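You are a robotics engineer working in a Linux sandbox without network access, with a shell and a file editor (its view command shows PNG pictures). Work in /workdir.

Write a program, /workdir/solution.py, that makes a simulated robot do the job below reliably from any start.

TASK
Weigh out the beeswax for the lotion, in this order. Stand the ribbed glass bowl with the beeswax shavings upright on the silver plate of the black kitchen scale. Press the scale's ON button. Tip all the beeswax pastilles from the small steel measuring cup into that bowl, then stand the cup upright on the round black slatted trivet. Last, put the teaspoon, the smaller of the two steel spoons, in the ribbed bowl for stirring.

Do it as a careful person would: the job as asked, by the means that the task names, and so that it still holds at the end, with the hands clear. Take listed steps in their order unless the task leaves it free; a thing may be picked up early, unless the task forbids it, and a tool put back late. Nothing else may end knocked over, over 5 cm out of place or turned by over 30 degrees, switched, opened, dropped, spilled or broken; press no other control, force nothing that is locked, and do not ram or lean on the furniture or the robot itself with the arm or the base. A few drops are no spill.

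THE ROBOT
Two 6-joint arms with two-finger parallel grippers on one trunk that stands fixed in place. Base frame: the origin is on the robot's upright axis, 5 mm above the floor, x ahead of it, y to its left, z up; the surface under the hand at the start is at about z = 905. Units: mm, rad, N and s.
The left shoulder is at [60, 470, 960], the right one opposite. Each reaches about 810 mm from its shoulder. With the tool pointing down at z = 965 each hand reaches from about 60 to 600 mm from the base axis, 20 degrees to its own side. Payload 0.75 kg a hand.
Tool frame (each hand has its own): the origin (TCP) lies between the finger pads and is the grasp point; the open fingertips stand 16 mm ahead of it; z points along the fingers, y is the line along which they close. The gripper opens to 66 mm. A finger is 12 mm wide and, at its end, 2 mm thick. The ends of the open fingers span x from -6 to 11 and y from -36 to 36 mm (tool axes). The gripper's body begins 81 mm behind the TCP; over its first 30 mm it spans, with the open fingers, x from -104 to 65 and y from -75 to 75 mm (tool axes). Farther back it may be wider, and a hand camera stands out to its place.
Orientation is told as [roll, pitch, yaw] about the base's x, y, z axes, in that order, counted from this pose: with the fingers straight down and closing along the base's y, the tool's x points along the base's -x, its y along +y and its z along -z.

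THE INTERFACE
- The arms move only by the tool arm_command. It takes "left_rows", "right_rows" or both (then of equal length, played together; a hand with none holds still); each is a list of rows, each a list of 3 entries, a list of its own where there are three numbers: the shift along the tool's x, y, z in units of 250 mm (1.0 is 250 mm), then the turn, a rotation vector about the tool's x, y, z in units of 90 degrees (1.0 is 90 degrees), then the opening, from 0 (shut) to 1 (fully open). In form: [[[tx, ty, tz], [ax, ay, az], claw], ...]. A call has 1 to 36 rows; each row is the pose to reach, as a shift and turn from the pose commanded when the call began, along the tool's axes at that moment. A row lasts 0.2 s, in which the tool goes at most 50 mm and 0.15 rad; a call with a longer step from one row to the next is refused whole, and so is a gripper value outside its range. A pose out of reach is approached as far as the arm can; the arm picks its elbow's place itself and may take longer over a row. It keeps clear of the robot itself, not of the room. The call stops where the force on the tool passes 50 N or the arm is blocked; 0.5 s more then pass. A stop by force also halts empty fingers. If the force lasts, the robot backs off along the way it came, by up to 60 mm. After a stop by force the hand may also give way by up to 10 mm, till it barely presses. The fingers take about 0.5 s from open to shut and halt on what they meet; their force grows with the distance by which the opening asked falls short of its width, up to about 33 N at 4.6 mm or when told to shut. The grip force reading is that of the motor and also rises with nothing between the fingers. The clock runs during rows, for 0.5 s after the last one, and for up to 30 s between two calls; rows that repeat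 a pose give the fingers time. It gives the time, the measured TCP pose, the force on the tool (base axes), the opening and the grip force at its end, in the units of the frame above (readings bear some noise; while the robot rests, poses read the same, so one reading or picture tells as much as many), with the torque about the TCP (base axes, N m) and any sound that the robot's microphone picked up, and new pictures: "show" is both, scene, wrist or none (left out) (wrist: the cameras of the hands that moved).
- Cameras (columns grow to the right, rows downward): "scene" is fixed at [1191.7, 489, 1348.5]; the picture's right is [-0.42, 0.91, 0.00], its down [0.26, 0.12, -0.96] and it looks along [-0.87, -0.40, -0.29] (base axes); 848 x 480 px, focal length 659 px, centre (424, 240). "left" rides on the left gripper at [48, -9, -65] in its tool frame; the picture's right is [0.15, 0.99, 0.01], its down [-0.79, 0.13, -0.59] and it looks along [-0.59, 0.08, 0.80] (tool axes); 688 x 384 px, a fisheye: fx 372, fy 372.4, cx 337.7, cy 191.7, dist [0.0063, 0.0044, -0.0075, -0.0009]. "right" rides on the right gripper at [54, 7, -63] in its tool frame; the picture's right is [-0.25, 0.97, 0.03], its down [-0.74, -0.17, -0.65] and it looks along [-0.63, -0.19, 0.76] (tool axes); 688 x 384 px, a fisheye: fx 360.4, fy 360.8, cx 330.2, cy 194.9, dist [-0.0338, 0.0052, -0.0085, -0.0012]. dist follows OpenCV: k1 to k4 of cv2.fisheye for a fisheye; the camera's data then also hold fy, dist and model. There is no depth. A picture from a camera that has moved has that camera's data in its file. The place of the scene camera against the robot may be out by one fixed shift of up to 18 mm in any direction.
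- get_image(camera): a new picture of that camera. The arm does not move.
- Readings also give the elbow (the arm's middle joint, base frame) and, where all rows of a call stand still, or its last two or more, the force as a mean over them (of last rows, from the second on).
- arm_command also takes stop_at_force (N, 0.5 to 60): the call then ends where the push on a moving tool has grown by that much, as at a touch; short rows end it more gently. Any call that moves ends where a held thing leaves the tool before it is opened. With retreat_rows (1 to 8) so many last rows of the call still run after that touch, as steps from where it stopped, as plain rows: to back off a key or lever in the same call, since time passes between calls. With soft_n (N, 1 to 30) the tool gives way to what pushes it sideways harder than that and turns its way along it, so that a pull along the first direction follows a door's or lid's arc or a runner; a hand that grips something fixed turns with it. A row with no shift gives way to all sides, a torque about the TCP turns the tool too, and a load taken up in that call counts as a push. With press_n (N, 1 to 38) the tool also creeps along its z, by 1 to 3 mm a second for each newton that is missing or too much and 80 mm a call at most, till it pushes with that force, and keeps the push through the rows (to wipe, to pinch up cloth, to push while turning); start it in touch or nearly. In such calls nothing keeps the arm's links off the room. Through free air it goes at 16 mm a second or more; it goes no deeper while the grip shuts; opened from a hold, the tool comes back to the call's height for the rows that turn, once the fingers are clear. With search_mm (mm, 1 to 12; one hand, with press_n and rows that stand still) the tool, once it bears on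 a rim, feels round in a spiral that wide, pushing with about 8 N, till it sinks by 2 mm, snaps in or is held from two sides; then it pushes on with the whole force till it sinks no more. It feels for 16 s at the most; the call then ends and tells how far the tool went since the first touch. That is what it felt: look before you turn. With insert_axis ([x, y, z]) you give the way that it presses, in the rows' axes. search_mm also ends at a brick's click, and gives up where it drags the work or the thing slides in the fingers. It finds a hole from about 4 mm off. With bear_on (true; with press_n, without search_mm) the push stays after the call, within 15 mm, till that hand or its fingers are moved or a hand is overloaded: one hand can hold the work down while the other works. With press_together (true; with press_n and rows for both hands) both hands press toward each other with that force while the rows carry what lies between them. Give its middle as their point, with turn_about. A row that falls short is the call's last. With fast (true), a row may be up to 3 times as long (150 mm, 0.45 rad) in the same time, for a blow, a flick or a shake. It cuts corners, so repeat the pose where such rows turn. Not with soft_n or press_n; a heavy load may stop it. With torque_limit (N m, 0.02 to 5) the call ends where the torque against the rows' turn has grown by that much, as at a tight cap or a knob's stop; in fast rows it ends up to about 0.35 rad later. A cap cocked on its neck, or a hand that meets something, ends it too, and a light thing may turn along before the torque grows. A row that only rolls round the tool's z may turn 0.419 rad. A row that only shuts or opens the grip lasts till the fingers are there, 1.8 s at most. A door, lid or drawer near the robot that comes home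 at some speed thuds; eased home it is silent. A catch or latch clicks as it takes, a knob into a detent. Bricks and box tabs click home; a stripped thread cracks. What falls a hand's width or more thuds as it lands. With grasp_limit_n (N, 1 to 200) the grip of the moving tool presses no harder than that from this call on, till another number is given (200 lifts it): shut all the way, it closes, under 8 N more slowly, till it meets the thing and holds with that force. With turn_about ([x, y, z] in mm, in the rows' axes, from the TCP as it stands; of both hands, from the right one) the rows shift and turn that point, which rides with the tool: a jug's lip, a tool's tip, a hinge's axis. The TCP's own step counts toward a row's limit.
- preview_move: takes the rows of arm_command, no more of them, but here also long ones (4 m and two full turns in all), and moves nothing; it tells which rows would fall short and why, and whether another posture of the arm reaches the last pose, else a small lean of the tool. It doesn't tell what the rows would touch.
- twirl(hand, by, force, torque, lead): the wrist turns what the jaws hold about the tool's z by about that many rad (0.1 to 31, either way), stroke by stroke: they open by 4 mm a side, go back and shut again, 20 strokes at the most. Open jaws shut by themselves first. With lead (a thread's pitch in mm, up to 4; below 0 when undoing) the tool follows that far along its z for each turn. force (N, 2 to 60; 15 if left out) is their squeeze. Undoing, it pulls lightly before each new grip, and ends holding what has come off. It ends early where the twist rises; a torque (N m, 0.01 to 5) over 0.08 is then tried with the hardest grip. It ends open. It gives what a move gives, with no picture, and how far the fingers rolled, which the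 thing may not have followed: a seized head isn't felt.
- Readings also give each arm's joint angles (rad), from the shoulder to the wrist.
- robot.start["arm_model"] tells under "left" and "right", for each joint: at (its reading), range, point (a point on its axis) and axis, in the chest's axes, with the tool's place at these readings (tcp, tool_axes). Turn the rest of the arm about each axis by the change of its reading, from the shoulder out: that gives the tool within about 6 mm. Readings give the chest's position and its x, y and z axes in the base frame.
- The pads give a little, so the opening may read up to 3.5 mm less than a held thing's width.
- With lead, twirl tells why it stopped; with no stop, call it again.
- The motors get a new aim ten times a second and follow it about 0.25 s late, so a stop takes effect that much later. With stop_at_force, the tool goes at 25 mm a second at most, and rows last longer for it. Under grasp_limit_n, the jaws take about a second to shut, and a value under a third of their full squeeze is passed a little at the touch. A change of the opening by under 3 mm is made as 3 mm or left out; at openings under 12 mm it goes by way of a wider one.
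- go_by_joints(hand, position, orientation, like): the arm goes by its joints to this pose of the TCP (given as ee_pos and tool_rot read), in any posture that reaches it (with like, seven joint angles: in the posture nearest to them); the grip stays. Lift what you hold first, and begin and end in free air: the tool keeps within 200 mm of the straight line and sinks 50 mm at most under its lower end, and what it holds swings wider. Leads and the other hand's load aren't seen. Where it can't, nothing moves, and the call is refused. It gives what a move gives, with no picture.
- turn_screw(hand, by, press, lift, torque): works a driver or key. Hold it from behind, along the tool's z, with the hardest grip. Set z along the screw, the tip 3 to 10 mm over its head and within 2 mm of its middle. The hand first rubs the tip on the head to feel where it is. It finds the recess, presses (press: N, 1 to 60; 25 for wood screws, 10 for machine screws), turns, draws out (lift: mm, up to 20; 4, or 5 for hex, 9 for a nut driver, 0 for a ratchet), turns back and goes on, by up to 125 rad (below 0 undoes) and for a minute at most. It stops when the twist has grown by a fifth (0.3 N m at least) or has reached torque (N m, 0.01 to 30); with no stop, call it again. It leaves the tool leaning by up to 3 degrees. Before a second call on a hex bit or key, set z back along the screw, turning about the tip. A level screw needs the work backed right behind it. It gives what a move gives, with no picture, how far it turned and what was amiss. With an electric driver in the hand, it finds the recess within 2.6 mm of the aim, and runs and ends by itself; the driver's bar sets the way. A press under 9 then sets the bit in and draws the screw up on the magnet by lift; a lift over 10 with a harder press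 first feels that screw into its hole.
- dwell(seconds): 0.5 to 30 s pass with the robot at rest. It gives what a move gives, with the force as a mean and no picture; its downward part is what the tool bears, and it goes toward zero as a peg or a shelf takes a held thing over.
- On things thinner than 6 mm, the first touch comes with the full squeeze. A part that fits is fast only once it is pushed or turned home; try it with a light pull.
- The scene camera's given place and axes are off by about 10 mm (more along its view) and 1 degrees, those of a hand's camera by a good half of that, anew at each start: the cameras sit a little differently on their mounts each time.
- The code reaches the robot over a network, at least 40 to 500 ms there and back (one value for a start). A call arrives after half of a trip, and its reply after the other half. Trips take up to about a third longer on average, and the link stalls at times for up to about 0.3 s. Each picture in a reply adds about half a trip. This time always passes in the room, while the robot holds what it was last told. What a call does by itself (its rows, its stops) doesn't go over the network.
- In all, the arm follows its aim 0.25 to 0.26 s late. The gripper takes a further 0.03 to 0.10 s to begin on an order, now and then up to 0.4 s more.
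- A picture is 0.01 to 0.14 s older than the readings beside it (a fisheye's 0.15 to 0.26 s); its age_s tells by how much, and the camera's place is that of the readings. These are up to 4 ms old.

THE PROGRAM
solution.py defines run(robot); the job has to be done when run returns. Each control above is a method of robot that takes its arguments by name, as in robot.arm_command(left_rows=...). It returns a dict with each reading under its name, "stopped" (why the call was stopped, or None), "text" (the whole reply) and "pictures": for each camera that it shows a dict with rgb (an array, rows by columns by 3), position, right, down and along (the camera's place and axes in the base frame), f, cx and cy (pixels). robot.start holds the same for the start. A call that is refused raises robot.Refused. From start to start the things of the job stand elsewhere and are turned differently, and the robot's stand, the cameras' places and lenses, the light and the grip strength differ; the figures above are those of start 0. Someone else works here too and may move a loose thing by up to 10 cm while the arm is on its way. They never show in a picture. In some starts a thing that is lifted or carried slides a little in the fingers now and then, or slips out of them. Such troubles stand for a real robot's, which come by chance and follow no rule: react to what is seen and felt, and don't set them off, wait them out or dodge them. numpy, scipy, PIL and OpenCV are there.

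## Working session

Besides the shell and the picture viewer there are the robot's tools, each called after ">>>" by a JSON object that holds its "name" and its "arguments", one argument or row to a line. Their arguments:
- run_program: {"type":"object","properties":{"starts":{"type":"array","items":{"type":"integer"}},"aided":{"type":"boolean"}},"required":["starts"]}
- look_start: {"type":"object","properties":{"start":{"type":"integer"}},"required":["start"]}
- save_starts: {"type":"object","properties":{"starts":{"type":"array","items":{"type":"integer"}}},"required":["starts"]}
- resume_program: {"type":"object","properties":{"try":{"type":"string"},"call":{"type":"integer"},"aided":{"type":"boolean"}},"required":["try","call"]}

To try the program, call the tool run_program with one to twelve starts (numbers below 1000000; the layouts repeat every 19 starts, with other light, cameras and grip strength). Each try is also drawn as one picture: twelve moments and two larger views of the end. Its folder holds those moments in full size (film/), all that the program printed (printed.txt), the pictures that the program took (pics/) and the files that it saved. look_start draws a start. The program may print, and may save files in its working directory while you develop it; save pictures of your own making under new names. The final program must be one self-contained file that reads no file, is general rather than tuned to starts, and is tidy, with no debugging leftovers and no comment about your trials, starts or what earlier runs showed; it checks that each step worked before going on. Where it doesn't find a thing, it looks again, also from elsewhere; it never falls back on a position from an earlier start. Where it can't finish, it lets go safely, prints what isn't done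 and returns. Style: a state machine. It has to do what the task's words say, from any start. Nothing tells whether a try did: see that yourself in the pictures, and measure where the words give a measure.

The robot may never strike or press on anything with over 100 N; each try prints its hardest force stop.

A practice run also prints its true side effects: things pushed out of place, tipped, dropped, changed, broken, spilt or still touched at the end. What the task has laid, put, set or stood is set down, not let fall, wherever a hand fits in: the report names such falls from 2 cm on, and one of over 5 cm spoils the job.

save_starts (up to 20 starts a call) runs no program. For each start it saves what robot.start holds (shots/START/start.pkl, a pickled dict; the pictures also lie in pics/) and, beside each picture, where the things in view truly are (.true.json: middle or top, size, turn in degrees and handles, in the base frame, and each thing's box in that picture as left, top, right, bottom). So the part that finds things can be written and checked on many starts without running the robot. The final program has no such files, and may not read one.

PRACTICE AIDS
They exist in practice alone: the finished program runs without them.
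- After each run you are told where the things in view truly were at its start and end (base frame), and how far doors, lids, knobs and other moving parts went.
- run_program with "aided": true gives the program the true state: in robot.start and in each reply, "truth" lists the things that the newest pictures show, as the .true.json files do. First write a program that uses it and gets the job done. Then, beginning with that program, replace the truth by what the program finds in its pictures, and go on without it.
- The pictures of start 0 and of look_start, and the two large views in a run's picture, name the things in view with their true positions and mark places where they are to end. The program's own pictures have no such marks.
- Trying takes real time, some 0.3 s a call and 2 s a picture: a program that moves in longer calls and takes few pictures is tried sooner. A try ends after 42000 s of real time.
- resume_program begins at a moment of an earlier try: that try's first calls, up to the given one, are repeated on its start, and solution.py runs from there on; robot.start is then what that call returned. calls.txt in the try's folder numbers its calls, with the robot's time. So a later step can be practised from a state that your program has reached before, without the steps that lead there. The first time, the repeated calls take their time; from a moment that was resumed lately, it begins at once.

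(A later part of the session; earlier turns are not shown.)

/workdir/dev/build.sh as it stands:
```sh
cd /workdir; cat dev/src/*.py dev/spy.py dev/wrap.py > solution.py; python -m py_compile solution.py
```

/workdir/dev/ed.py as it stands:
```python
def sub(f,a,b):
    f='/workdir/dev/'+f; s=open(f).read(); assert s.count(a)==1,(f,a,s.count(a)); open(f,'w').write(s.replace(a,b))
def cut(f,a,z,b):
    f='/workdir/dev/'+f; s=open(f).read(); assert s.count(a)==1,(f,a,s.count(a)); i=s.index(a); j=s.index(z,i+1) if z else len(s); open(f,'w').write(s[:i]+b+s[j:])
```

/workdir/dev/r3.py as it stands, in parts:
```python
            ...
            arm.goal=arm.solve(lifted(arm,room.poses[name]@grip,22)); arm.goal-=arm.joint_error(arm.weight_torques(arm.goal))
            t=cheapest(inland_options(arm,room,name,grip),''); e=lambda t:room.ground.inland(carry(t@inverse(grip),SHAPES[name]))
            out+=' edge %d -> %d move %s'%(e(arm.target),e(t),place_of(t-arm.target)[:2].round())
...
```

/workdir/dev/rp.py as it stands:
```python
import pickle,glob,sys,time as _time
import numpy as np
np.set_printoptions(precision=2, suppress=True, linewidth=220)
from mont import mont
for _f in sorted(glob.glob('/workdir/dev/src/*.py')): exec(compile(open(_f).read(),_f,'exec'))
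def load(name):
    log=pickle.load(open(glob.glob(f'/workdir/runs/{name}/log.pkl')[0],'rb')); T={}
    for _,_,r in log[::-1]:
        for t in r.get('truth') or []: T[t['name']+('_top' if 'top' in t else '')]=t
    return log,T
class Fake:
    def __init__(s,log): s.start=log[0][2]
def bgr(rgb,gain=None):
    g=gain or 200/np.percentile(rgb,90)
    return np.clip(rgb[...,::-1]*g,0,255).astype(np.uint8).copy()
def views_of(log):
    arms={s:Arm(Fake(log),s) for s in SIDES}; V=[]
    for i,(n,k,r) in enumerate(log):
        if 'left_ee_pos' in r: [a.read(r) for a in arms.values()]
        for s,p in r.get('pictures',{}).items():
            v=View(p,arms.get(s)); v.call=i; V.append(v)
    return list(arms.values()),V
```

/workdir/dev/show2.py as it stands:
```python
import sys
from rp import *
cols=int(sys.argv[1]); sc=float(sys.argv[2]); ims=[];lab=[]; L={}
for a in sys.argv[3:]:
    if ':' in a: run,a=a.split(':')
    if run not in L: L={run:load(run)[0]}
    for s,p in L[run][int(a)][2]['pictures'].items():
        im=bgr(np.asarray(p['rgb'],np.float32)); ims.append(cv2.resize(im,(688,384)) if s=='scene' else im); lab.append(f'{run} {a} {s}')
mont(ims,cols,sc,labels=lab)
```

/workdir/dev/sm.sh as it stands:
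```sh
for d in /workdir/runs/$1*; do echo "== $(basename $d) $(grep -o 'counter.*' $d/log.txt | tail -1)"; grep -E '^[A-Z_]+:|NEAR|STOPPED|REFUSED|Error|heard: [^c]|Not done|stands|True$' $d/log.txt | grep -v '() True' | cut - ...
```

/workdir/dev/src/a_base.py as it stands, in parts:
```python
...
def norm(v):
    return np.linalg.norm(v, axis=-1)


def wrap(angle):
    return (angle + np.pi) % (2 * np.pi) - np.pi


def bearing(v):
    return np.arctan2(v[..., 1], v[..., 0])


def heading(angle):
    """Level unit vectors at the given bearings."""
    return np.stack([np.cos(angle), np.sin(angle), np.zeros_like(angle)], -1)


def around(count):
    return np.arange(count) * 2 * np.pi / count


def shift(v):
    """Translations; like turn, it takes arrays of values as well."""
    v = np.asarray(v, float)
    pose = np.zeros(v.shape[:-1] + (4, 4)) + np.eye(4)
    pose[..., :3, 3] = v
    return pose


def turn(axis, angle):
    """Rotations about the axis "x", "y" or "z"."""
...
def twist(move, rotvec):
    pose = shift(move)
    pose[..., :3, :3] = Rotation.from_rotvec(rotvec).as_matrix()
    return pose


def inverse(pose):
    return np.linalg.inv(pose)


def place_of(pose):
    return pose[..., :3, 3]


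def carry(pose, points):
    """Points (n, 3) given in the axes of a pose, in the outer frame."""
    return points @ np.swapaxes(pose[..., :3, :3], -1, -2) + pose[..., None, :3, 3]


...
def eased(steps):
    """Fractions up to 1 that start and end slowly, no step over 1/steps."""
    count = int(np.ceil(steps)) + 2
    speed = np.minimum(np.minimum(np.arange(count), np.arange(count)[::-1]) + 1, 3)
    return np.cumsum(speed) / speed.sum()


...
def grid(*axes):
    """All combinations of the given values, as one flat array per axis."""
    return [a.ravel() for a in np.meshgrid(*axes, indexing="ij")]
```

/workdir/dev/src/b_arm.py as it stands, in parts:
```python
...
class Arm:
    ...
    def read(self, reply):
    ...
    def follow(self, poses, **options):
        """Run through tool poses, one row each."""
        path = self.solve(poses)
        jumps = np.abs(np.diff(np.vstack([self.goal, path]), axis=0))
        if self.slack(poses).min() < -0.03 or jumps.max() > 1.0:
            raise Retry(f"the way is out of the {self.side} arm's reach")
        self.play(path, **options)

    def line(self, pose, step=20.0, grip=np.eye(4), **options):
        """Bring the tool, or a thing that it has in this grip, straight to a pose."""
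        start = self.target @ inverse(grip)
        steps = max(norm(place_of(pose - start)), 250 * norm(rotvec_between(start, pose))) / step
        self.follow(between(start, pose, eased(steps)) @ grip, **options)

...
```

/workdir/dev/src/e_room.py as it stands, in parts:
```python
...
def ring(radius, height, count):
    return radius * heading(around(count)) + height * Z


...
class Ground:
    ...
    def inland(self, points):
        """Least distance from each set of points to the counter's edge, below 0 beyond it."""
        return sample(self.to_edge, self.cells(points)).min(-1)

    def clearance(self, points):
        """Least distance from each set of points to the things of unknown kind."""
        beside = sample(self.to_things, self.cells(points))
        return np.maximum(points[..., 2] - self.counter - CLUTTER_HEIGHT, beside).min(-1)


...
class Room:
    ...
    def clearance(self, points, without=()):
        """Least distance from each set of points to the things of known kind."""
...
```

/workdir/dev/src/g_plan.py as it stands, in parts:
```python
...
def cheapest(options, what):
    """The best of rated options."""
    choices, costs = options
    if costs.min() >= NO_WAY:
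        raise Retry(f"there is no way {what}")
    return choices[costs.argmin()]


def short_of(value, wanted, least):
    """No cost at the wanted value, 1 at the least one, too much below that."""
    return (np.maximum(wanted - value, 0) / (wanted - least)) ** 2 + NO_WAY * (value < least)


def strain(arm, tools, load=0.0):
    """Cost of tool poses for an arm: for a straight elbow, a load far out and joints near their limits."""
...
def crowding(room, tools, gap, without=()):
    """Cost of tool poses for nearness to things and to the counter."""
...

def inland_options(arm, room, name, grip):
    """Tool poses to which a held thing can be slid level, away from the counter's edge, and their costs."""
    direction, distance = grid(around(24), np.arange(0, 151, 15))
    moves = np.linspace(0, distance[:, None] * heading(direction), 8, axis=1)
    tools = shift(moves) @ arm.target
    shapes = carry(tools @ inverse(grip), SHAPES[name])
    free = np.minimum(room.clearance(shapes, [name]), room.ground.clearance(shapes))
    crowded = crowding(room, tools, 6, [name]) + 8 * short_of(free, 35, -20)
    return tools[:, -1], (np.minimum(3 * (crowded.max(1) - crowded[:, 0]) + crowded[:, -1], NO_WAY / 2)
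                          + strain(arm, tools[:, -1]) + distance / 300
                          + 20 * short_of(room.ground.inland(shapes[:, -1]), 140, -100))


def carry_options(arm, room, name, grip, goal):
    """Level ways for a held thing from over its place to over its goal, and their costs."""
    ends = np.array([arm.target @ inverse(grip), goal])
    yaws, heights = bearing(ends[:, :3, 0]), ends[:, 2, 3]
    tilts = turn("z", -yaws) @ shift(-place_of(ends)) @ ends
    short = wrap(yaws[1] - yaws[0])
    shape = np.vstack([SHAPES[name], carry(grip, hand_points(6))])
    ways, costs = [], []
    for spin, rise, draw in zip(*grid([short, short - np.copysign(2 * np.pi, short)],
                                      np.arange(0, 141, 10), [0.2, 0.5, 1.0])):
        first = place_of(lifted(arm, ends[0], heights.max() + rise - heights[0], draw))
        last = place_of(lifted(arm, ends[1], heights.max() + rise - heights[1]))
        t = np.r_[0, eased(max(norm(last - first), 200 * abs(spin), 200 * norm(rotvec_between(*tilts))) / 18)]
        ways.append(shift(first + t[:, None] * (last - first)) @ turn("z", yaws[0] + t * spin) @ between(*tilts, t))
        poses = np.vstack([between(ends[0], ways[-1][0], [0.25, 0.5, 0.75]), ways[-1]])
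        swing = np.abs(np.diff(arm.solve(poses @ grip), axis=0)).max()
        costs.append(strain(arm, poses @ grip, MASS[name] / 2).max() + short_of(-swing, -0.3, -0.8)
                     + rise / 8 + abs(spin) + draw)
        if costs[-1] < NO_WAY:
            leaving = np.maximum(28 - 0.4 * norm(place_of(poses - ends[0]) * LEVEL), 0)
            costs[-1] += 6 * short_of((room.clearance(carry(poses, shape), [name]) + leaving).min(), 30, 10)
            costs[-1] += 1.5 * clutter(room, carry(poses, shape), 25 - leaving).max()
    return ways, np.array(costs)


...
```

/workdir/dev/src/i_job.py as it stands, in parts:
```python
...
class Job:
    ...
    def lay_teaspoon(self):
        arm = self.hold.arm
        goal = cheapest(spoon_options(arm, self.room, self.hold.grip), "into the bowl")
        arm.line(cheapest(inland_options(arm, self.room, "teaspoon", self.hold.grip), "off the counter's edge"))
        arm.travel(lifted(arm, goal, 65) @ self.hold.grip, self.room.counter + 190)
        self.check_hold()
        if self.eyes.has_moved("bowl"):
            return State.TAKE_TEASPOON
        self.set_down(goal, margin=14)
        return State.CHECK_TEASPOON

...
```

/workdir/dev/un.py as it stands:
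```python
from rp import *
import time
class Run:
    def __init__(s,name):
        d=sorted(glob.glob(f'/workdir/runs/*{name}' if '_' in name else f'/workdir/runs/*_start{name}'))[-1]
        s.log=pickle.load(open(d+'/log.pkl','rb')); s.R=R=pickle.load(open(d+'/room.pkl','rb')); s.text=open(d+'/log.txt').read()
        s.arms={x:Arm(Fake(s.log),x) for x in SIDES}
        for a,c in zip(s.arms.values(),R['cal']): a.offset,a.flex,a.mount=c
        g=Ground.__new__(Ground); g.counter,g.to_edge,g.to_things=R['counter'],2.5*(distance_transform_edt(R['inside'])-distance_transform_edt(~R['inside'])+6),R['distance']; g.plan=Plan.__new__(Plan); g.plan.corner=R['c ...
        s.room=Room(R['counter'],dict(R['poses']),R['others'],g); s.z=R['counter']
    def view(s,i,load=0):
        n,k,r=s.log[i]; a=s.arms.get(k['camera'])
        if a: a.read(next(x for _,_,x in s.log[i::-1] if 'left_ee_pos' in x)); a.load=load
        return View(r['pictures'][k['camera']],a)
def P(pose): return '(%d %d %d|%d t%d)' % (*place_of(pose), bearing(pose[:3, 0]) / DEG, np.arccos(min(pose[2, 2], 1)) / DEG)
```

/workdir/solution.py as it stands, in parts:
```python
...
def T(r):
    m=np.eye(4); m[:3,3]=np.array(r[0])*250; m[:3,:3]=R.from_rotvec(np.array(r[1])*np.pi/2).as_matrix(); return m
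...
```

```bash
cd /workdir/dev; python - <<'E'
from ed import *
f='src/g_plan.py'
cut(f,'def inland_options','def carry_options','''def inland_options(arm, room, name, grip):
    """Low ways of the tool that take a held thing away from the counter's edge, and their costs."""
    direction, distance, rise = (a[:, None, None] for a in grid(around(24), np.arange(0, 151, 15), [0, 15, 30]))
    t = np.r_[0, eased(9)][:, None]
    tools = shift(t * distance * heading(direction[..., 0]) + np.minimum(3 * t, 1) * rise * Z) @ arm.target
    shapes = carry(tools @ inverse(grip), SHAPES[name])
    free = np.minimum(room.clearance(shapes, [name]), room.ground.clearance(shapes))
    crowded = crowding(room, tools, 6, [name]) + 8 * short_of(free, 28, -20)
    return tools, (3 * (crowded.max(1) - crowded[:, 0]) + 0.4 * strain(arm, tools[:, -1])
                   + (distance / 300 + rise / 30).ravel()
                   + 20 * short_of(room.ground.inland(shapes[:, -1]), 140, -100))


''')
sub('src/i_job.py','arm.line(cheapest(inland','arm.follow(cheapest(inland')
sub('r3.py',"name,grip),'');  e=" if 0 else "inland_options(arm,room,name,grip),'')","inland_options(arm,room,name,grip),'')[-1]")
E
python r3.py '01[678]' 0 | cut -d'|' -f1,3 & python r3.py '01[678]' 1 | cut -d'|' -f1,3 >/tmp/o; wait; cat /tmp/o; sh build.sh
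```

```text
016_start19 | teaspoon c8.4 relay 7.3 edge 4 -> 19 move [14. -4.]
017_start35 | teaspoon c0.7 edge 0 -> 135 move [135.   0.]
017_start37 | teaspoon c5.3 edge 11 -> 50 move [ 39. 145.]
018_start21 | teaspoon c4.3 edge 0 -> 80 move [78. 45.]
018_start26 | teaspoon c3.7 edge 7 -> 53 move [43. 12.]
018_start35 | teaspoon c0.7 edge -2 -> 133 move [135.   0.]
017_start29 | teaspoon c0.5 edge -15 -> 133 move [145.  39.]
017_start36 | teaspoon c0.3 edge -22 -> 127 move [150.   0.]
018_start20 | teaspoon c1.0 edge -13 -> 108 move [120.   0.]
018_start22 | teaspoon c1.1 edge -5 -> 130 move [130.  75.]
018_start34 | teaspoon c1.2 edge -4 -> 115 move [116.  31.]
```

>>> {"name": "run_program", "arguments": {
  "starts": [34,21,20,23,24,25,27]
}}

```text
start 34: the program ran to its end; ended at 490 s after 269 calls; force stops 0; side effects: none; picture: runs/020_start34/film.png
truly, at the start (base frame, mm): ribbed glass bowl middle [552.0, -376.0, 957.0], turned -84.0 degrees; scale plate top [411.0, 42.0, 931.0], turned -96.0 degrees; scale power button middle [342.0, 96.0, 931.0], slid to -0.0 (shut 0.0, open 2.0); measuring cup middle [666.0, -102.0, 938.0], turned 62.0 degrees; trivet top [442.0, -201.0, 930.0], turned 136.0 degrees; teaspoon middle [399.0, -356.0, 919.0], turned 6.0 degrees; coconut oil bowl middle [454.0, -469.0, 946.0], turned -84.0 degrees; coconut oil lump middle [443.0, -458.0, 925.0]; coconut oil lump middle [441.0, -490.0, 923.0]; coconut oil lump middle [469.0, -494.0, 923.0]; lavender bottle cap middle [507.0, -562.0, 972.0], turned -64.0 degrees; coconut oil lump middle [478.0, -477.0, 924.0]; tea tree bottle cap middle [495.0, -625.0, 972.0], turned -71.0 degrees; pot holder middle [385.0, 291.0, 918.0], turned -75.0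 degrees; lavender oil bottle middle [507.0, -562.0, 943.0], turned -64.0 degrees; tea tree oil bottle middle [495.0, -625.0, 943.0], turned -71.0 degrees
truly, at the end (base frame, mm): ribbed glass bowl middle [412.0, 45.0, 976.0], turned -47.0 degrees; scale plate top [411.0, 42.0, 931.0], turned -96.0 degrees; scale power button middle [342.0, 96.0, 931.0], slid to -0.0 (shut 0.0, open 2.0); measuring cup middle [446.0, -162.0, 956.0], turned 69.0 degrees; teaspoon middle [435.0, 56.0, 989.0], turned -154.0 degrees; coconut oil bowl middle [454.0, -469.0, 946.0], turned -84.0 degrees; coconut oil lump middle [443.0, -458.0, 925.0]; coconut oil lump middle [441.0, -490.0, 923.0]; lavender bottle cap middle [507.0, -562.0, 972.0], turned -64.0 degrees; coconut oil lump middle [469.0, -494.0, 923.0]; coconut oil lump middle [478.0, -477.0, 924.0]; tea tree bottle cap middle [495.0, -625.0, 972.0], turned -71.0 degrees; lavender oil bottle middle [507.0, -562.0, 943.0], turned -64.0 degrees; pot holder middle [385.0, 291.0, 918.0], turned -75.0 degrees; tea tree oil bottle middle [495.0, -625.0, 943.0], turned -71.0 degrees; shea butter bowl middle [599.0, -520.0, 946.0], turned -74.0 degrees
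truly, parts that move: scale power button slides from 0 (shut) to 2 (open) mm: -0 at the start, -0 to 1.5 on the way, -0 at the end; hot plate dial turns from 0 (shut) to 165 (open) degrees: 0 at the start, 0 to 0 on the way, 0 at the end; scale tare button slides from 0 (shut) to 2 (open) mm: -0 at the start, -0 to -0 on the way, -0 at the end; top island chest drawer slides from 0 (shut) to 475 (open) mm: 0 at the start, 0 to 0 on the way, 0 at the end; second island chest drawer slides from 0 (shut) to 475 (open) mm: 0 at the start, 0 to 0 on the way, 0 at the end
The job is done.
cpu 91

start 21: the program ran to its end; ended at 608 s after 346 calls; force stops 0; side effects: none; picture: runs/020_start21/film.png
truly, at the start (base frame, mm): ribbed glass bowl middle [491.0, -103.0, 965.0], turned -92.0 degrees; scale plate top [432.0, 312.0, 940.0], turned -104.0 degrees; scale power button middle [372.0, 376.0, 939.0], slid to -0.0 (shut 0.0, open 2.0); measuring cup middle [687.0, 162.0, 946.0], turned 86.0 degrees; trivet top [422.0, 71.0, 938.0], turned -178.0 degrees; teaspoon middle [352.0, -67.0, 927.0], turned 10.0 degrees; spoon middle [353.0, -577.0, 929.0], turned 61.0 degrees; tea tree bottle cap middle [417.0, -321.0, 981.0], turned -104.0 degrees; pot holder middle [434.0, 552.0, 926.0], turned -97.0 degrees; tea tree oil bottle middle [417.0, -321.0, 952.0], turned -104.0 degrees; scale tare button middle [349.0, 285.0, 939.0], slid to -0.0 (shut 0.0, open 2.0); timer dial middle [463.0, -624.0, 968.0], turned to 0.0 degrees (shut 0.0, open 355.0); kitchen scale middle [411.0, 317.0, 930.0], turned -104.0 degrees; lavender bottle cap middle [423.0, -264.0, 981.0], turned -73.0 degrees; kitchen timer middle [463.0, -624.0, 937.0],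 turned -107.0 degrees; lavender oil bottle middle [423.0, -264.0, 952.0], turned -73.0 degrees
truly, at the end (base frame, mm): ribbed glass bowl middle [435.0, 313.0, 984.0], turned -76.0 degrees; scale plate top [432.0, 312.0, 940.0], turned -104.0 degrees; scale power button middle [372.0, 376.0, 939.0], slid to -0.0 (shut 0.0, open 2.0); measuring cup middle [454.0, 90.0, 964.0], turned 20.0 degrees; trivet top [420.0, 75.0, 938.0], turned -178.0 degrees; teaspoon middle [419.0, 319.0, 993.0], turned -22.0 degrees; tea tree bottle cap middle [417.0, -321.0, 981.0], turned -104.0 degrees; spoon middle [353.0, -577.0, 929.0], turned 61.0 degrees; pot holder middle [434.0, 552.0, 926.0], turned -97.0 degrees; tea tree oil bottle middle [417.0, -321.0, 952.0], turned -104.0 degrees; scale tare button middle [349.0, 285.0, 939.0], slid to -0.0 (shut 0.0, open 2.0); lavender bottle cap middle [423.0, -264.0, 981.0], turned -73.0 degrees; timer dial middle [463.0, -624.0, 968.0], turned to 0.0 degrees (shut 0.0, open 355.0); kitchen scale middle [411.0, 317.0, 930.0], turned -104.0 degrees; lavender oil bottle middle [423.0, -264.0, 952.0], turned -73.0 degrees; kitchen timer middle [463.0, -624.0, 937.0], turned -107.0 degrees
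truly, parts that move: scale power button slides from 0 (shut) to 2 (open) mm: -0 at the start, -0 to 1.2 on the way, -0 at the end; scale tare button slides from 0 (shut) to 2 (open) mm: -0 at the start, -0 to -0 on the way, -0 at the end; timer dial turns from 0 (shut) to 355 (open) degrees: 0 at the start, 0 to 0 on the way, 0 at the end; hot plate dial turns from 0 (shut) to 165 (open) degrees: 0 at the start, 0 to 0 on the way, 0 at the end; top island chest drawer slides from 0 (shut) to 475 (open) mm: 0 at the start, 0 to 0 on the way, 0 at the end
The job is done.
cpu 107

start 20: the program ran to its end; ended at 593 s after 307 calls; force stops 0; side effects: none; picture: runs/020_start20/film.png
truly, at the start (base frame, mm): ribbed glass bowl middle [503.0, -168.0, 961.0], turned -87.0 degrees; scale plate top [449.0, 4.0, 936.0], turned -96.0 degrees; scale power button middle [381.0, 58.0, 935.0], slid to -0.0 (shut 0.0, open 2.0); measuring cup middle [615.0, 91.0, 942.0], turned -174.0 degrees; trivet top [359.0, 238.0, 934.0], turned 6.0 degrees; teaspoon middle [340.0, -131.0, 923.0], turned -168.0 degrees; tea tree bottle cap middle [432.0, -398.0, 977.0], turned -112.0 degrees; pot holder middle [378.0, 514.0, 922.0], turned -89.0 degrees; tea tree oil bottle middle [432.0, -398.0, 948.0], turned -112.0 degrees; lavender bottle cap middle [448.0, -334.0, 977.0], turned -68.0 degrees; lavender oil bottle middle [448.0, -334.0, 948.0], turned -68.0 degrees; spoon middle [406.0, -652.0, 925.0], turned 57.0 degrees; coconut oil bowl middle [400.0, -256.0, 950.0], turned -87.0 degrees; coconut oil lump middle [413.0, -281.0, 928.0]; trivet middle [359.0, 238.0, 925.0], turned 6.0 degrees; coconut oil lump middle [423.0, -265.0, 929.0]
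truly, at the end (base frame, mm): ribbed glass bowl middle [462.0, 3.0, 980.0], turned -53.0 degrees; scale plate top [449.0, 4.0, 936.0], turned -96.0 degrees; scale power button middle [381.0, 58.0, 935.0], slid to -0.0 (shut 0.0, open 2.0); measuring cup middle [331.0, 269.0, 960.0], turned 133.0 degrees; trivet top [361.0, 235.0, 934.0], turned 6.0 degrees; teaspoon middle [476.0, 23.0, 991.0], turned -120.0 degrees; tea tree bottle cap middle [432.0, -398.0, 977.0], turned -112.0 degrees; pot holder middle [378.0, 514.0, 922.0], turned -89.0 degrees; tea tree oil bottle middle [432.0, -398.0, 948.0], turned -112.0 degrees; lavender bottle cap middle [448.0, -334.0, 977.0], turned -68.0 degrees; lavender oil bottle middle [448.0, -334.0, 948.0], turned -68.0 degrees; spoon middle [406.0, -652.0, 925.0], turned 57.0 degrees; coconut oil bowl middle [400.0, -256.0, 950.0], turned -87.0 degrees; coconut oil lump middle [413.0, -281.0, 928.0]; coconut oil lump middle [423.0, -265.0, 929.0]; trivet middle [361.0, 235.0, 925.0], turned 6.0 degrees
truly, parts that move: scale power button slides from 0 (shut) to 2 (open) mm: -0 at the start, -0 to 0.9 on the way, -0 at the end; hot plate dial turns from 0 (shut) to 165 (open) degrees: 0 at the start, 0 to 0 on the way, 0 at the end; scale tare button slides from 0 (shut) to 2 (open) mm: -0 at the start, -0 to -0 on the way, -0 at the end; timer dial turns from 0 (shut) to 355 (open) degrees: 0 at the start, 0 to 0 on the way, 0 at the end; top island chest drawer slides from 0 (shut) to 475 (open) mm: 0 at the start, 0 to 0 on the way, 0 at the end
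The job is done.
cpu 99

start 23: the program ran to its end; ended at 466 s after 218 calls; force stops 0; side effects: mixing bowl tipped; measuring cup tipped; picture: runs/020_start23/film.png
truly, at the start (base frame, mm): ribbed glass bowl middle [523.0, -1.0, 965.0], turned -86.0 degrees; scale plate top [401.0, 370.0, 939.0], turned -70.0 degrees; scale power button middle [315.0, 389.0, 939.0], slid to -0.0 (shut 0.0, open 2.0); measuring cup middle [670.0, 235.0, 946.0], turned -172.0 degrees; trivet top [433.0, 161.0, 938.0], turned 150.0 degrees; teaspoon middle [375.0, 21.0, 927.0], turned -159.0 degrees; kitchen scale middle [380.0, 363.0, 930.0], turned -70.0 degrees; spoon middle [435.0, -487.0, 929.0], turned 101.0 degrees; scale tare button middle [348.0, 301.0, 939.0], slid to -0.0 (shut 0.0, open 2.0); pot holder middle [401.0, 601.0, 926.0], turned -72.0 degrees; timer dial middle [550.0, -523.0, 968.0], turned to 0.0 degrees (shut 0.0, open 355.0); hot plate dial middle [587.0, 493.0, 987.0], turned to 0.0 degrees (shut 0.0, open 165.0); kitchen timer middle [550.0, -523.0, 937.0], turned -101.0 degrees; lavender bottle cap middle [444.0, -182.0, 981.0], turned -93.0 degrees; tea tree bottle cap middle [487.0, -203.0, 981.0], turned -83.0 degrees; lavender oil bottle middle [444.0, -182.0, 952.0], turned -93.0 degrees
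truly, at the end (base frame, mm): ribbed glass bowl middle [354.0, 414.0, 991.0], turned 161.0 degrees; scale plate top [401.0, 370.0, 939.0], turned -70.0 degrees; scale power button middle [315.0, 389.0, 939.0], slid to -0.0 (shut 0.0, open 2.0); measuring cup middle [450.0, 470.0, 946.0], turned 159.0 degrees; trivet top [433.0, 161.0, 938.0], turned 150.0 degrees; teaspoon middle [375.0, 21.0, 927.0], turned -159.0 degrees; kitchen scale middle [380.0, 363.0, 930.0], turned -70.0 degrees; spoon middle [435.0, -487.0, 929.0], turned 101.0 degrees; timer dial middle [550.0, -523.0, 968.0], turned to 0.0 degrees (shut 0.0, open 355.0); kitchen timer middle [550.0, -523.0, 937.0], turned -101.0 degrees; lavender bottle cap middle [444.0, -182.0, 981.0], turned -93.0 degrees; tea tree bottle cap middle [487.0, -203.0, 981.0], turned -83.0 degrees; lavender oil bottle middle [444.0, -182.0, 952.0], turned -93.0 degrees; lotion jar lid middle [643.0, -418.0, 967.0], turned -125.0 degrees; tea tree oil bottle middle [487.0, -203.0, 952.0], turned -83.0 degrees; trivet middle [433.0, 161.0, 929.0], turned 150.0 degrees
truly, parts that move: scale power button slides from 0 (shut) to 2 (open) mm: -0 at the start, -0 to 1.2 on the way, -0 at the end; scale tare button slides from 0 (shut) to 2 (open) mm: -0 at the start, -0 to -0 on the way, -0 at the end; timer dial turns from 0 (shut) to 355 (open) degrees: 0 at the start, 0 to 0 on the way, 0 at the end; hot plate dial turns from 0 (shut) to 165 (open) degrees: 0 at the start, 0 to 0 on the way, 0 at the end
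Not done: standing the cup on the trivet; putting the teaspoon in the bowl
cpu 78

start 24: the program ran to its end; ended at 909 s after 521 calls; force stops 0; side effects: none; picture: runs/020_start24/film.png
truly, at the start (base frame, mm): ribbed glass bowl middle [527.0, -332.0, 955.0], turned -89.0 degrees; scale plate top [479.0, -152.0, 930.0], turned -90.0 degrees; scale power button middle [405.0, -105.0, 930.0], slid to -0.0 (shut 0.0, open 2.0); measuring cup middle [699.0, -247.0, 936.0], turned -121.0 degrees; trivet top [411.0, 83.0, 928.0], turned 154.0 degrees; teaspoon middle [383.0, -311.0, 917.0], turned 14.0 degrees; tea tree bottle cap middle [447.0, -542.0, 971.0], turned -61.0 degrees; lavender bottle cap middle [465.0, -496.0, 971.0], turned -71.0 degrees; coconut oil bowl middle [421.0, -416.0, 945.0], turned -89.0 degrees; coconut oil lump middle [405.0, -436.0, 921.0]; coconut oil lump middle [410.0, -404.0, 923.0]; coconut oil lump middle [433.0, -442.0, 922.0]; tea tree oil bottle middle [447.0, -542.0, 942.0], turned -61.0 degrees; lavender oil bottle middle [465.0, -496.0, 942.0], turned -71.0 degrees; coconut oil lump middle [443.0, -426.0, 923.0]; pot holder middle [440.0, 366.0, 916.0], turned -87.0 degrees
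truly, at the end (base frame, mm): ribbed glass bowl middle [479.0, -148.0, 975.0], turned -86.0 degrees; scale power button middle [405.0, -105.0, 930.0], slid to -0.0 (shut 0.0, open 2.0); measuring cup middle [435.0, 48.0, 954.0], turned -45.0 degrees; trivet top [411.0, 83.0, 928.0], turned 154.0 degrees; teaspoon middle [486.0, -130.0, 983.0], turned -98.0 degrees; tea tree bottle cap middle [447.0, -542.0, 971.0], turned -61.0 degrees; lavender bottle cap middle [465.0, -496.0, 971.0], turned -71.0 degrees; coconut oil bowl middle [421.0, -416.0, 945.0], turned -89.0 degrees; coconut oil lump middle [405.0, -436.0, 921.0]; coconut oil lump middle [410.0, -404.0, 923.0]; coconut oil lump middle [433.0, -442.0, 922.0]; tea tree oil bottle middle [447.0, -542.0, 942.0], turned -61.0 degrees; lavender oil bottle middle [465.0, -496.0, 942.0], turned -71.0 degrees; coconut oil lump middle [443.0, -426.0, 923.0]; pot holder middle [440.0, 366.0, 916.0], turned -87.0 degrees; shea butter bowl middle [560.0, -480.0, 945.0], turned -79.0 degrees
truly, parts that move: scale power button slides from 0 (shut) to 2 (open) mm: -0 at the start, -0 to 0.6 on the way, -0 at the end; hot plate dial turns from 0 (shut) to 165 (open) degrees: 0 at the start, 0 to 0 on the way, 0 at the end; timer dial turns from 0 (shut) to 355 (open) degrees: 0 at the start, 0 to 0 on the way, 0 at the end; scale tare button slides from 0 (shut) to 2 (open) mm: -0 at the start, -0 to -0 on the way, -0 at the end; top island chest drawer slides from 0 (shut) to 475 (open) mm: 0 at the start, 0 to 0 on the way, 0 at the end
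The job is done.
cpu 130

start 25: the program ran to its end; ended at 669 s after 296 calls; force stops 0; side effects: none; picture: runs/020_start25/film.png
truly, at the start (base frame, mm): ribbed glass bowl middle [478.0, -56.0, 949.0], turned -86.0 degrees; scale plate top [392.0, 349.0, 924.0], turned -100.0 degrees; scale power button middle [328.0, 409.0, 923.0], slid to -0.0 (shut 0.0, open 2.0); measuring cup middle [641.0, 78.0, 930.0], turned 143.0 degrees; trivet top [376.0, 143.0, 922.0], turned 39.0 degrees; teaspoon middle [333.0, -32.0, 911.0], turned 9.0 degrees; spoon middle [395.0, -542.0, 913.0], turned 41.0 degrees; kitchen scale middle [370.0, 353.0, 914.0], turned -100.0 degrees; scale tare button middle [311.0, 316.0, 923.0], slid to -0.0 (shut 0.0, open 2.0); pot holder middle [350.0, 614.0, 910.0], turned -85.0 degrees; tea tree bottle cap middle [441.0, -294.0, 965.0], turned -117.0 degrees; lavender bottle cap middle [388.0, -260.0, 965.0], turned -49.0 degrees; hot plate dial middle [541.0, 438.0, 971.0], turned to 0.0 degrees (shut 0.0, open 165.0); timer dial middle [506.0, -578.0, 952.0], turned to 0.0 degrees (shut 0.0, open 355.0); lavender oil bottle middle [388.0, -260.0, 936.0], turned -49.0 degrees; kitchen timer middle [506.0, -578.0, 921.0], turned -101.0 degrees
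truly, at the end (base frame, mm): ribbed glass bowl middle [383.0, 349.0, 968.0], turned -84.0 degrees; scale plate top [392.0, 349.0, 924.0], turned -100.0 degrees; scale power button middle [328.0, 409.0, 923.0], slid to -0.0 (shut 0.0, open 2.0); measuring cup middle [392.0, 176.0, 948.0], turned 63.0 degrees; trivet top [376.0, 143.0, 922.0], turned 39.0 degrees; teaspoon middle [400.0, 342.0, 977.0], turned 148.0 degrees; spoon middle [395.0, -542.0, 913.0], turned 41.0 degrees; kitchen scale middle [371.0, 353.0, 914.0], turned -100.0 degrees; tea tree bottle cap middle [441.0, -294.0, 965.0], turned -117.0 degrees; lavender bottle cap middle [388.0, -260.0, 965.0], turned -49.0 degrees; pot holder middle [350.0, 614.0, 910.0], turned -85.0 degrees; hot plate dial middle [541.0, 438.0, 971.0], turned to 0.0 degrees (shut 0.0, open 165.0); timer dial middle [506.0, -578.0, 952.0], turned to 0.0 degrees (shut 0.0, open 355.0); tea tree oil bottle middle [441.0, -294.0, 936.0], turned -117.0 degrees; lavender oil bottle middle [388.0, -260.0, 936.0], turned -49.0 degrees; kitchen timer middle [506.0, -578.0, 921.0], turned -101.0 degrees
truly, parts that move: scale power button slides from 0 (shut) to 2 (open) mm: -0 at the start, -0 to 1.5 on the way, -0 at the end; scale tare button slides from 0 (shut) to 2 (open) mm: -0 at the start, -0 to -0 on the way, -0 at the end; hot plate dial turns from 0 (shut) to 165 (open) degrees: 0 at the start, 0 to 0 on the way, 0 at the end; timer dial turns from 0 (shut) to 355 (open) degrees: 0 at the start, 0 to 0 on the way, 0 at the end
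The job is done.
cpu 107

start 27: the program ran to its end; ended at 380 s after 193 calls; force stops 0; side effects: none; picture: runs/020_start27/film.png
truly, at the start (base frame, mm): ribbed glass bowl middle [558.0, -273.0, 947.0], turned -86.0 degrees; scale plate top [473.0, -93.0, 922.0], turned -89.0 degrees; scale power button middle [398.0, -47.0, 922.0], slid to -0.0 (shut 0.0, open 2.0); measuring cup middle [684.0, -114.0, 928.0], turned 6.0 degrees; trivet top [412.0, 138.0, 920.0], turned -18.0 degrees; teaspoon middle [405.0, -265.0, 909.0], turned 3.0 degrees; tea tree bottle cap middle [464.0, -469.0, 963.0], turned -63.0 degrees; tea tree oil bottle middle [464.0, -469.0, 934.0], turned -63.0 degrees; lavender bottle cap middle [508.0, -441.0, 963.0], turned -67.0 degrees; pot holder middle [427.0, 395.0, 908.0], turned -95.0 degrees; coconut oil bowl middle [458.0, -364.0, 937.0], turned -86.0 degrees; coconut oil lump middle [444.0, -385.0, 913.0]; coconut oil lump middle [446.0, -353.0, 915.0]; coconut oil lump middle [471.0, -389.0, 914.0]; lavender oil bottle middle [508.0, -441.0, 934.0], turned -67.0 degrees; coconut oil lump middle [481.0, -372.0, 915.0]
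truly, at the end (base frame, mm): ribbed glass bowl middle [471.0, -94.0, 967.0], turned -86.0 degrees; scale plate top [473.0, -93.0, 922.0], turned -89.0 degrees; scale power button middle [398.0, -47.0, 922.0], slid to -0.0 (shut 0.0, open 2.0); measuring cup middle [498.0, -63.0, 984.0], turned 55.0 degrees; trivet top [412.0, 138.0, 920.0], turned -18.0 degrees; teaspoon middle [405.0, -265.0, 909.0], turned 3.0 degrees; tea tree bottle cap middle [464.0, -469.0, 963.0], turned -63.0 degrees; lavender bottle cap middle [508.0, -441.0, 963.0], turned -67.0 degrees; tea tree oil bottle middle [464.0, -469.0, 934.0], turned -63.0 degrees; coconut oil bowl middle [458.0, -364.0, 937.0], turned -86.0 degrees; pot holder middle [427.0, 395.0, 908.0], turned -95.0 degrees; coconut oil lump middle [446.0, -353.0, 915.0]; lavender oil bottle middle [508.0, -441.0, 934.0], turned -67.0 degrees; shea butter bowl middle [601.0, -418.0, 937.0], turned -76.0 degrees; shea butter lump middle [617.0, -435.0, 914.0]; spoon middle [478.0, -760.0, 911.0], turned 114.0 degrees
truly, parts that move: scale power button slides from 0 (shut) to 2 (open) mm: -0 at the start, -0 to 1.4 on the way, -0 at the end; hot plate dial turns from 0 (shut) to 165 (open) degrees: 0 at the start, 0 to 0 on the way, 0 at the end; timer dial turns from 0 (shut) to 355 (open) degrees: 0 at the start, 0 to 0 on the way, 0 at the end; scale tare button slides from 0 (shut) to 2 (open) mm: -0 at the start, -0 to -0 on the way, -0 at the end; top island chest drawer slides from 0 (shut) to 475 (open) mm: 0 at the start, 0 to 0 on the way, 0 at the end
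Not done: standing the cup on the trivet; putting the teaspoon in the bowl
cpu 89
```

```bash
cd /workdir/dev; sh sm.sh 020
```

```text
== 020_start20 counter 914.6 misfit 0.28 cross 6/45
220   NEAR run/pour/follow hand-bowl 7 (51,52)
bowl right/24 c0.0 k91;u 0.63 [-0 -0 1];[5 -0 0];cup left/50 c0.8 k28;u 0.48 [-3 1 2];cup left/35 c0.2 k26;u 0.51 [-1 2 3];[-2 5 -0];teaspoon right/10 c0.2 k75;u 0.50 [-3 -0 -2];spoon score 0.70;[15 0 0];[-2 5 0];
== 020_start21 counter 919.7 misfit 0.34 cross 7/48
248   NEAR run/pour/follow hand-bowl 13 (43,45)
bowl right/24 c0.1 k90;u 0.59 [-1 -1 1];bowl left/42 c0.3 k205;u 0.38 [-0 -0 1];[6 0 1];cup left/55 c1.3 k56;u 0.54 [-1 1 -0];cup left/35 c0.2 k92;u 0.56 [-0 0 -1];[-5 -3 -0];teaspoon left/23 c1.5 k97;u 0.37 [-1 -0 -0];spoon score 0.44;[8 2 0];[-4 -4 0];
== 020_start23 counter 918.9 misfit 0.33 cross 2/39
STAND_CUP: there is no way to carry the cup
STAND_CUP: there is no way to carry the cup
STAND_CUP: there is no way to carry the cup
STAND_CUP: there is no way to carry the cup
STAND_CUP: there is no way to carry the cup
STAND_CUP: there is no way to carry the cup
Not done: standing the cup on the trivet; putting the teaspoon in the bowl
bowl left/37 c0.2 k104;u 0.54 [3 0 -1];[5 -2 0];cup left/40 c1.9 k68;u 0.60 [-2 1 2];
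== 020_start24 counter 910.6 misfit 0.32 cross 10/38
STAND_CUP: there is no way to carry the cup
STAND_CUP: there is no way to carry the cup
286   NEAR run/pour/follow hand-bowl 13 (46,48)
bowl right/15 c0.0 k96;u 0.64 [-0 1 0];[4 5 0];cup right/50 c1.0 k35;u 0.50 [-1 -0 1];cup right/35 c0.4 k55;u 0.59 [-2 -0 1];[-5 -3 -0];cup right/35 c0.3 k132;u 0.63 [-0 1 -1];[-11 -10 -0];cup right/35 c0.1 k143;u 0.62 [-1 2 -1];[-13 2 -0];cup right/35 c0.3 k137;u 0.63 [0 1 -1];[-8 -5 -0];teaspoon right/0 c0.7 k72;u 0.64 [1 0 0];spoon score 0.65;[5 4 1];[-7 -6 -0];
== 020_start25 counter 902.3 misfit 0.30 cross 6/55
212   NEAR run/pour/follow hand-bowl 10 (42,43)
bowl left/42 c0.1 k113;u 0.37 [-0 -0 0];[-8 3 0];cup left/60 c2.7 k55;u 0.50 [-2 2 3];cup left/30 c0.3 k116;u 0.54 [-0 -1 -1];[-2 -5 -0];teaspoon left/12 c0.5 k102;u 0.65 [-1 -1 -2];spoon score 0.75;[-6 0 0];[-2 -5 -0];
== 020_start27 counter 900.9 misfit 0.32 cross 15/54
TAKE_EMPTY_CUP: there is no way to carry the cup
TAKE_EMPTY_CUP: there is no way to carry the cup
TAKE_EMPTY_CUP: there is no way to carry the cup
TAKE_EMPTY_CUP: there is no way to carry the cup
TAKE_EMPTY_CUP: there is no way to carry the cup
TAKE_EMPTY_CUP: there is no way to carry the cup
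Not done: standing the cup on the trivet; putting the teaspoon in the bowl
bowl right/17 c0.0 k99;u 0.66 [0 2 1];[1 -1 0];cup right/35 c3.2 k65;u 0.61 [-1 -2 2];
== 020_start34 counter 909.0 misfit 0.47 cross 7/53
   STOPPED call 248 stopped in row 3 (right hand): the held thing left the tool; the commanded pose is now the measured one
LAY_TEASPOON: the right arm was stopped: stopped in row 3 (right hand): the held thing left the tool; the commanded pose is now th
bowl right/24 c0.1 k90;u 0.60 [-4 2 1];[3 5 1];cup right/35 c0.8 k55;u 0.55 [-0 0 1];[-10 -1 0];teaspoon right/10 c0.3 k99;u 0.57 [2 -1 1];spoon score 0.58;[3 4 1];[-11 1 0];
```

```bash
cd /workdir/dev; for s in 23 27 24 20; do echo == $s; grep -E 'held cup|cup_is|POUR|grasp cup' ../runs/020_start$s/log.txt | cut -c1-80 | sed 's/  */ /g; s/held cup//' | uniq -f1 | head -22| tr '\n' ';'; echo; done; awk '$1>236' ../runs/020_start34/log.txt | cut -c1-90 | head -8
```

```text
== 23
148 grasp cup left slant 40 cost 1.9 clutter 68;164  gap 6.4 (701 244 941|176 t2) turned [ 2. 3. -11.] ;164 TAKE_CUP -> POUR t=None cpu=76;171  gap 6.2 (363 417 1043|72 t10) turned [-5. -4. -1.] ;175 POUR -> STAND_CUP t=402.0 cpu=77;177  gap 6.0 (360 423 1055|55 t11) turned [ 1. 4. -7.] ;179  gap 6.0 (359 423 1055|58 t12) turned [ 3. 4. -4.] ;181  gap 6.0 (358 423 1055|60 t11) turned [ 3. 4. -2.] ;183  gap 6.0 (361 424 1055|47 t11) turned [ 2. 4. -15.] ;185  gap 6.0 (360 423 1055|53 t11) turned [ 1. 4. -9.] ;187  gap 6.0 (359 423 1055|52 t11) turned [ 1. 5. -10.] ;
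== 27
150 grasp cup right slant 35 cost 3.2 clutter 65;166  gap 4.5 (631 -132 915|14 t0) turned [-0. -0. 9.] ;166 TAKE_CUP -> POUR t=None cpu=87;172  gap 4.5 (440 -165 1035|55 t0) turned [-0. -1. 9.] ;176 POUR -> TAKE_EMPTY_CUP t=355.9 cpu=88;
== 24
148 grasp cup right slant 50 cost 1.0 clutter 35;164  gap 3.6 (721 -207 932|-115 t16) turned [ 4. 16. 5.] ;169  gap 3.4 (642 -214 921|-91 t4) turned [ 5. 18. 4.] ;189 grasp cup right slant 35 cost 0.4 clutter 55;206  gap 4.6 (626 -221 930|-78 t3) turned [ 0. 3. -2.] ;206 TAKE_CUP -> POUR t=None cpu=84;212  gap 4.6 (459 -216 1038|-22 t2) turned [-2. 4. -3.] ;216 POUR -> STAND_CUP t=398.8 cpu=85;218  gap 3.2 (449 -205 1041|-14 t16) turned [ 7. 17. 3.] ;220  gap 3.2 (449 -205 1041|-14 t16) turned [ 8. 17. 2.] ;222  gap 3.2 (449 -206 1038|-12 t13) turned [ 6. 16. 5.] ;227  gap 3.2 (412 80 948|-62 t17) turned [10. 18. 8.] ;247 cup_is_empty () False;259 grasp cup right slant 35 cost 0.3 clutter 132;277  gap 3.0 (405 70 941|-63 t1) turned [0. 0. 0.] KEPT;277 TAKE_CUP -> POUR t=None cpu=94;284  gap 3.0 (464 -212 1042|-20 t8) turned [ 8. 2. -6.] ;288 POUR -> STAND_CUP t=515.3 cpu=95;290  gap 3.0 (458 -217 1040|-18 t1) turned [ 7. 3. -9.] ;295  gap 3.0 (411 97 948|-48 t17) turned [14. 12. 8.] ;316 cup_is_empty () False;328 grasp cup right slant 35 cost 0.1 clutter 143;
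== 20
156 grasp cup left slant 50 cost 0.8 clutter 28;172  gap 6.5 (643 97 931|171 t5) turned [ 5. 3. -14.] ;178  gap 6.4 (575 115 926|175 t2) turned [ 5. 3. -15.] ;195 grasp cup left slant 35 cost 0.2 clutter 26;212  gap 3.9 (577 118 930|-170 t3) turned [4. 2. 0.] ;212 TAKE_CUP -> POUR t=None cpu=84;218  gap 3.8 (434 78 1051|111 t1) turned [ 4. 2. -10.] ;222 POUR -> STAND_CUP t=433.1 cpu=85;224  gap 3.5 (435 68 1050|129 t2) turned [ 4. 3. -2.] ;229  gap 3.4 (353 237 943|129 t2) turned [ 5. 2. -2.] ;246 cup_is_empty () True;
   call 135 heard: click
240   held teaspoon gap 4.4 (424 41 1054|-139 t26) turned [0. 0. 0.] KEPT
241   has_moved ('bowl',) False
   STOPPED call 248 stopped in row 3 (right hand): the held thing left the tool; the comma
LAY_TEASPOON: the right arm was stopped: stopped in row 3 (right hand): the held thing lef
249   release teaspoon seen (431 51 992|-139 t26) first (431 51 992|-139 t26)
258   see bowl l1 0.57(416 34 928|-1 t0) 0.36(415 35 909|1 t0) 0.30(396 49 928|-1 t0)
258   spoon_is_in_bowl () True
```

```bash
cd /workdir/dev; grep cup_is ../runs/020_start24/log.txt; python show2.py 3 0.62 020_start24:212 218 247 316 020_start23:171 177 020_start20:212 218 224
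```

```text
247   cup_is_empty () False
316   cup_is_empty () False
382   cup_is_empty () False
454   cup_is_empty () True
```

View /workdir/view/m.png

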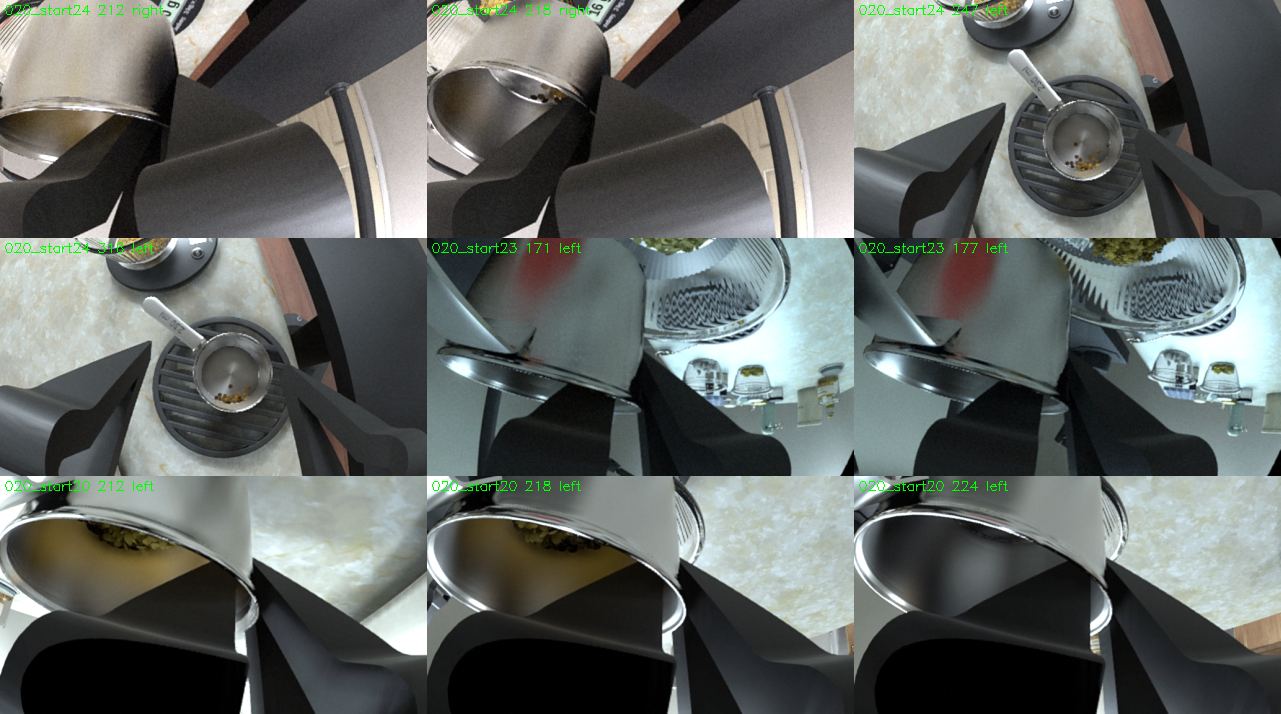

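```bash
cd /workdir/dev; cat > r4.py <<'E'
from un import *
import re
def rowT(x): return twist(np.array(x[0])*250,np.array(x[1])*np.pi/2)
def pours(r):
    L=r.text.splitlines(); cup=None
    for j,l in enumerate(L):
        m=re.match(r'(\d+) +see cup [lr]1 [\d.]+\((-?\d+) (-?\d+) (\d+)\|(-?\d+)',l)
        if m: cup=shift([float(m[k]) for k in (2,3,4)])@turn('z',float(m[5])*DEG)
        m=re.match(r'(\d+) +see bowl [lr]1 [\d.]+\((-?\d+) (-?\d+) (\d+)\|(-?\d+)',l)
        if m: bowl=shift([float(m[k]) for k in (2,3,4)])
        m=re.match(r'(\d+) TAKE_CUP -> POUR',l)
        if m:
            i=int(m[1]); arm=r.arms[r.log[i][1]['camera']]; arm.load=0; arm.read(r.log[i-3][2]); g=inverse(cup)@arm.pose
        m=re.match(r'(\d+) POUR -> (STAND|TAKE_E)',l)
        if m: yield int(m[1]),arm,g,bowl
if __name__=='__main__':
  for d in sorted(glob.glob('/workdir/runs/%s*/room.pkl'%sys.argv[1])):
    r=Run(d.split('/')[-2])
    for i,arm,g,bowl in pours(r):
        a=i
        while r.log[a][0]!='get_image': a-=1
        v=r.view(a-1,.1); T=v.tool; Ts=[]
        for c in range(a+1,i+1):
            Ts+=[T@rowT(x) for x in r.log[c][1][arm.side+'_rows']]; T=Ts[-1]
        Ts=np.array(Ts); C=Ts@inverse(g); k=C[:,2,2].argmin(); down=-C[k,2,:3]
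        print(d.split('/')[-2],i,'tilt %d lip %d tcp %d tip %d rimend %d'%(np.arccos(C[k,2,2])/DEG,bearing(down)/DEG,*[wrap(bearing(place_of(g@shift(z*Z)))-bearing(down))/DEG for z in (0,16,-12)]),'tool up',Ts[k,2,:3],'rim in tool',(lambda q:q[norm((q-[0,0,-95])*[1,.6,1]).argmin()].round())(carry(inverse(Ts[k])@bowl,ring(71,89,72))))
E
python r4.py '0[12][780]'
```

```text
017_start29 189 tilt 127 lip -175 tcp -93 tip -81 rimend -102 tool up [ 0.99 -0.09  0.14] rim in tool [-51.  38. -58.]
017_start35 258 tilt 128 lip 79 tcp -171 tip -157 rimend 178 tool up [ 0.43 -0.81  0.4 ] rim in tool [-11.  66. -65.]
017_start36 174 tilt 131 lip 114 tcp 105 tip 96 rimend 112 tool up [0.9  0.24 0.37] rim in tool [-56. -59. -55.]
017_start37 212 tilt 125 lip -81 tcp 172 tip -175 rimend 164 tool up [ 0.16 -0.83  0.53] rim in tool [ -5.  70. -82.]
018_start20 224 tilt 126 lip 91 tcp 164 tip 150 rimend 175 tool up [0.45 0.81 0.36] rim in tool [-12. -71. -76.]
018_start22 171 tilt 124 lip 77 tcp 101 tip 86 rimend 113 tool up [ 0.98  0.2  -0.09] rim in tool [-55. -40. -67.]
018_start26 188 tilt 130 lip 66 tcp 81 tip 66 rimend 91 tool up [ 0.99 -0.07  0.11] rim in tool [-54. -16. -61.]
018_start34 179 tilt 124 lip -103 tcp -177 tip 167 rimend -166 tool up [0.26 0.86 0.45] rim in tool [ -5. -72. -57.]
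018_start35 171 tilt 130 lip 79 tcp -172 tip -158 rimend 177 tool up [ 0.45 -0.79  0.42] rim in tool [-11.  59. -63.]
020_start20 222 tilt 130 lip 75 tcp 171 tip 157 rimend -178 tool up [0.41 0.8  0.44] rim in tool [-15. -75. -74.]
020_start21 250 tilt 135 lip -142 tcp -78 tip -64 rimend -88 tool up [0.97 0.13 0.2 ] rim in tool [-38.  15. -80.]
020_start23 175 tilt 121 lip 173 tcp 83 tip 68 rimend 94 tool up [ 0.99 -0.03 -0.14] rim in tool [-64. -17. -46.]
020_start24 216 tilt 126 lip 150 tcp 88 tip 72 rimend 99 tool up [1.   0.01 0.03] rim in tool [-43. -20. -51.]
020_start24 288 tilt 131 lip 150 tcp 79 tip 64 rimend 90 tool up [ 0.99 -0.11  0.12] rim in tool [-54. -13. -55.]
020_start24 355 tilt 128 lip 139 tcp 83 tip 69 rimend 94 tool up [ 0.99 -0.1   0.08] rim in tool [-59. -11. -54.]
020_start24 421 tilt 140 lip 127 tcp 100 tip 86 rimend 111 tool up [0.95 0.18 0.26] rim in tool [-60. -40. -47.]
020_start25 214 tilt 127 lip 178 tcp 92 tip 79 rimend 101 tool up [0.99 0.07 0.13] rim in tool [-47. -21. -74.]
020_start27 176 tilt 125 lip 89 tcp -145 tip -130 rimend -156 tool up [ 0.66 -0.73  0.19] rim in tool [-16.  62. -54.]
020_start34 185 tilt 126 lip -93 tcp 175 tip 160 rimend -173 tool up [0.38 0.83 0.41] rim in tool [-15. -87. -47.]
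```

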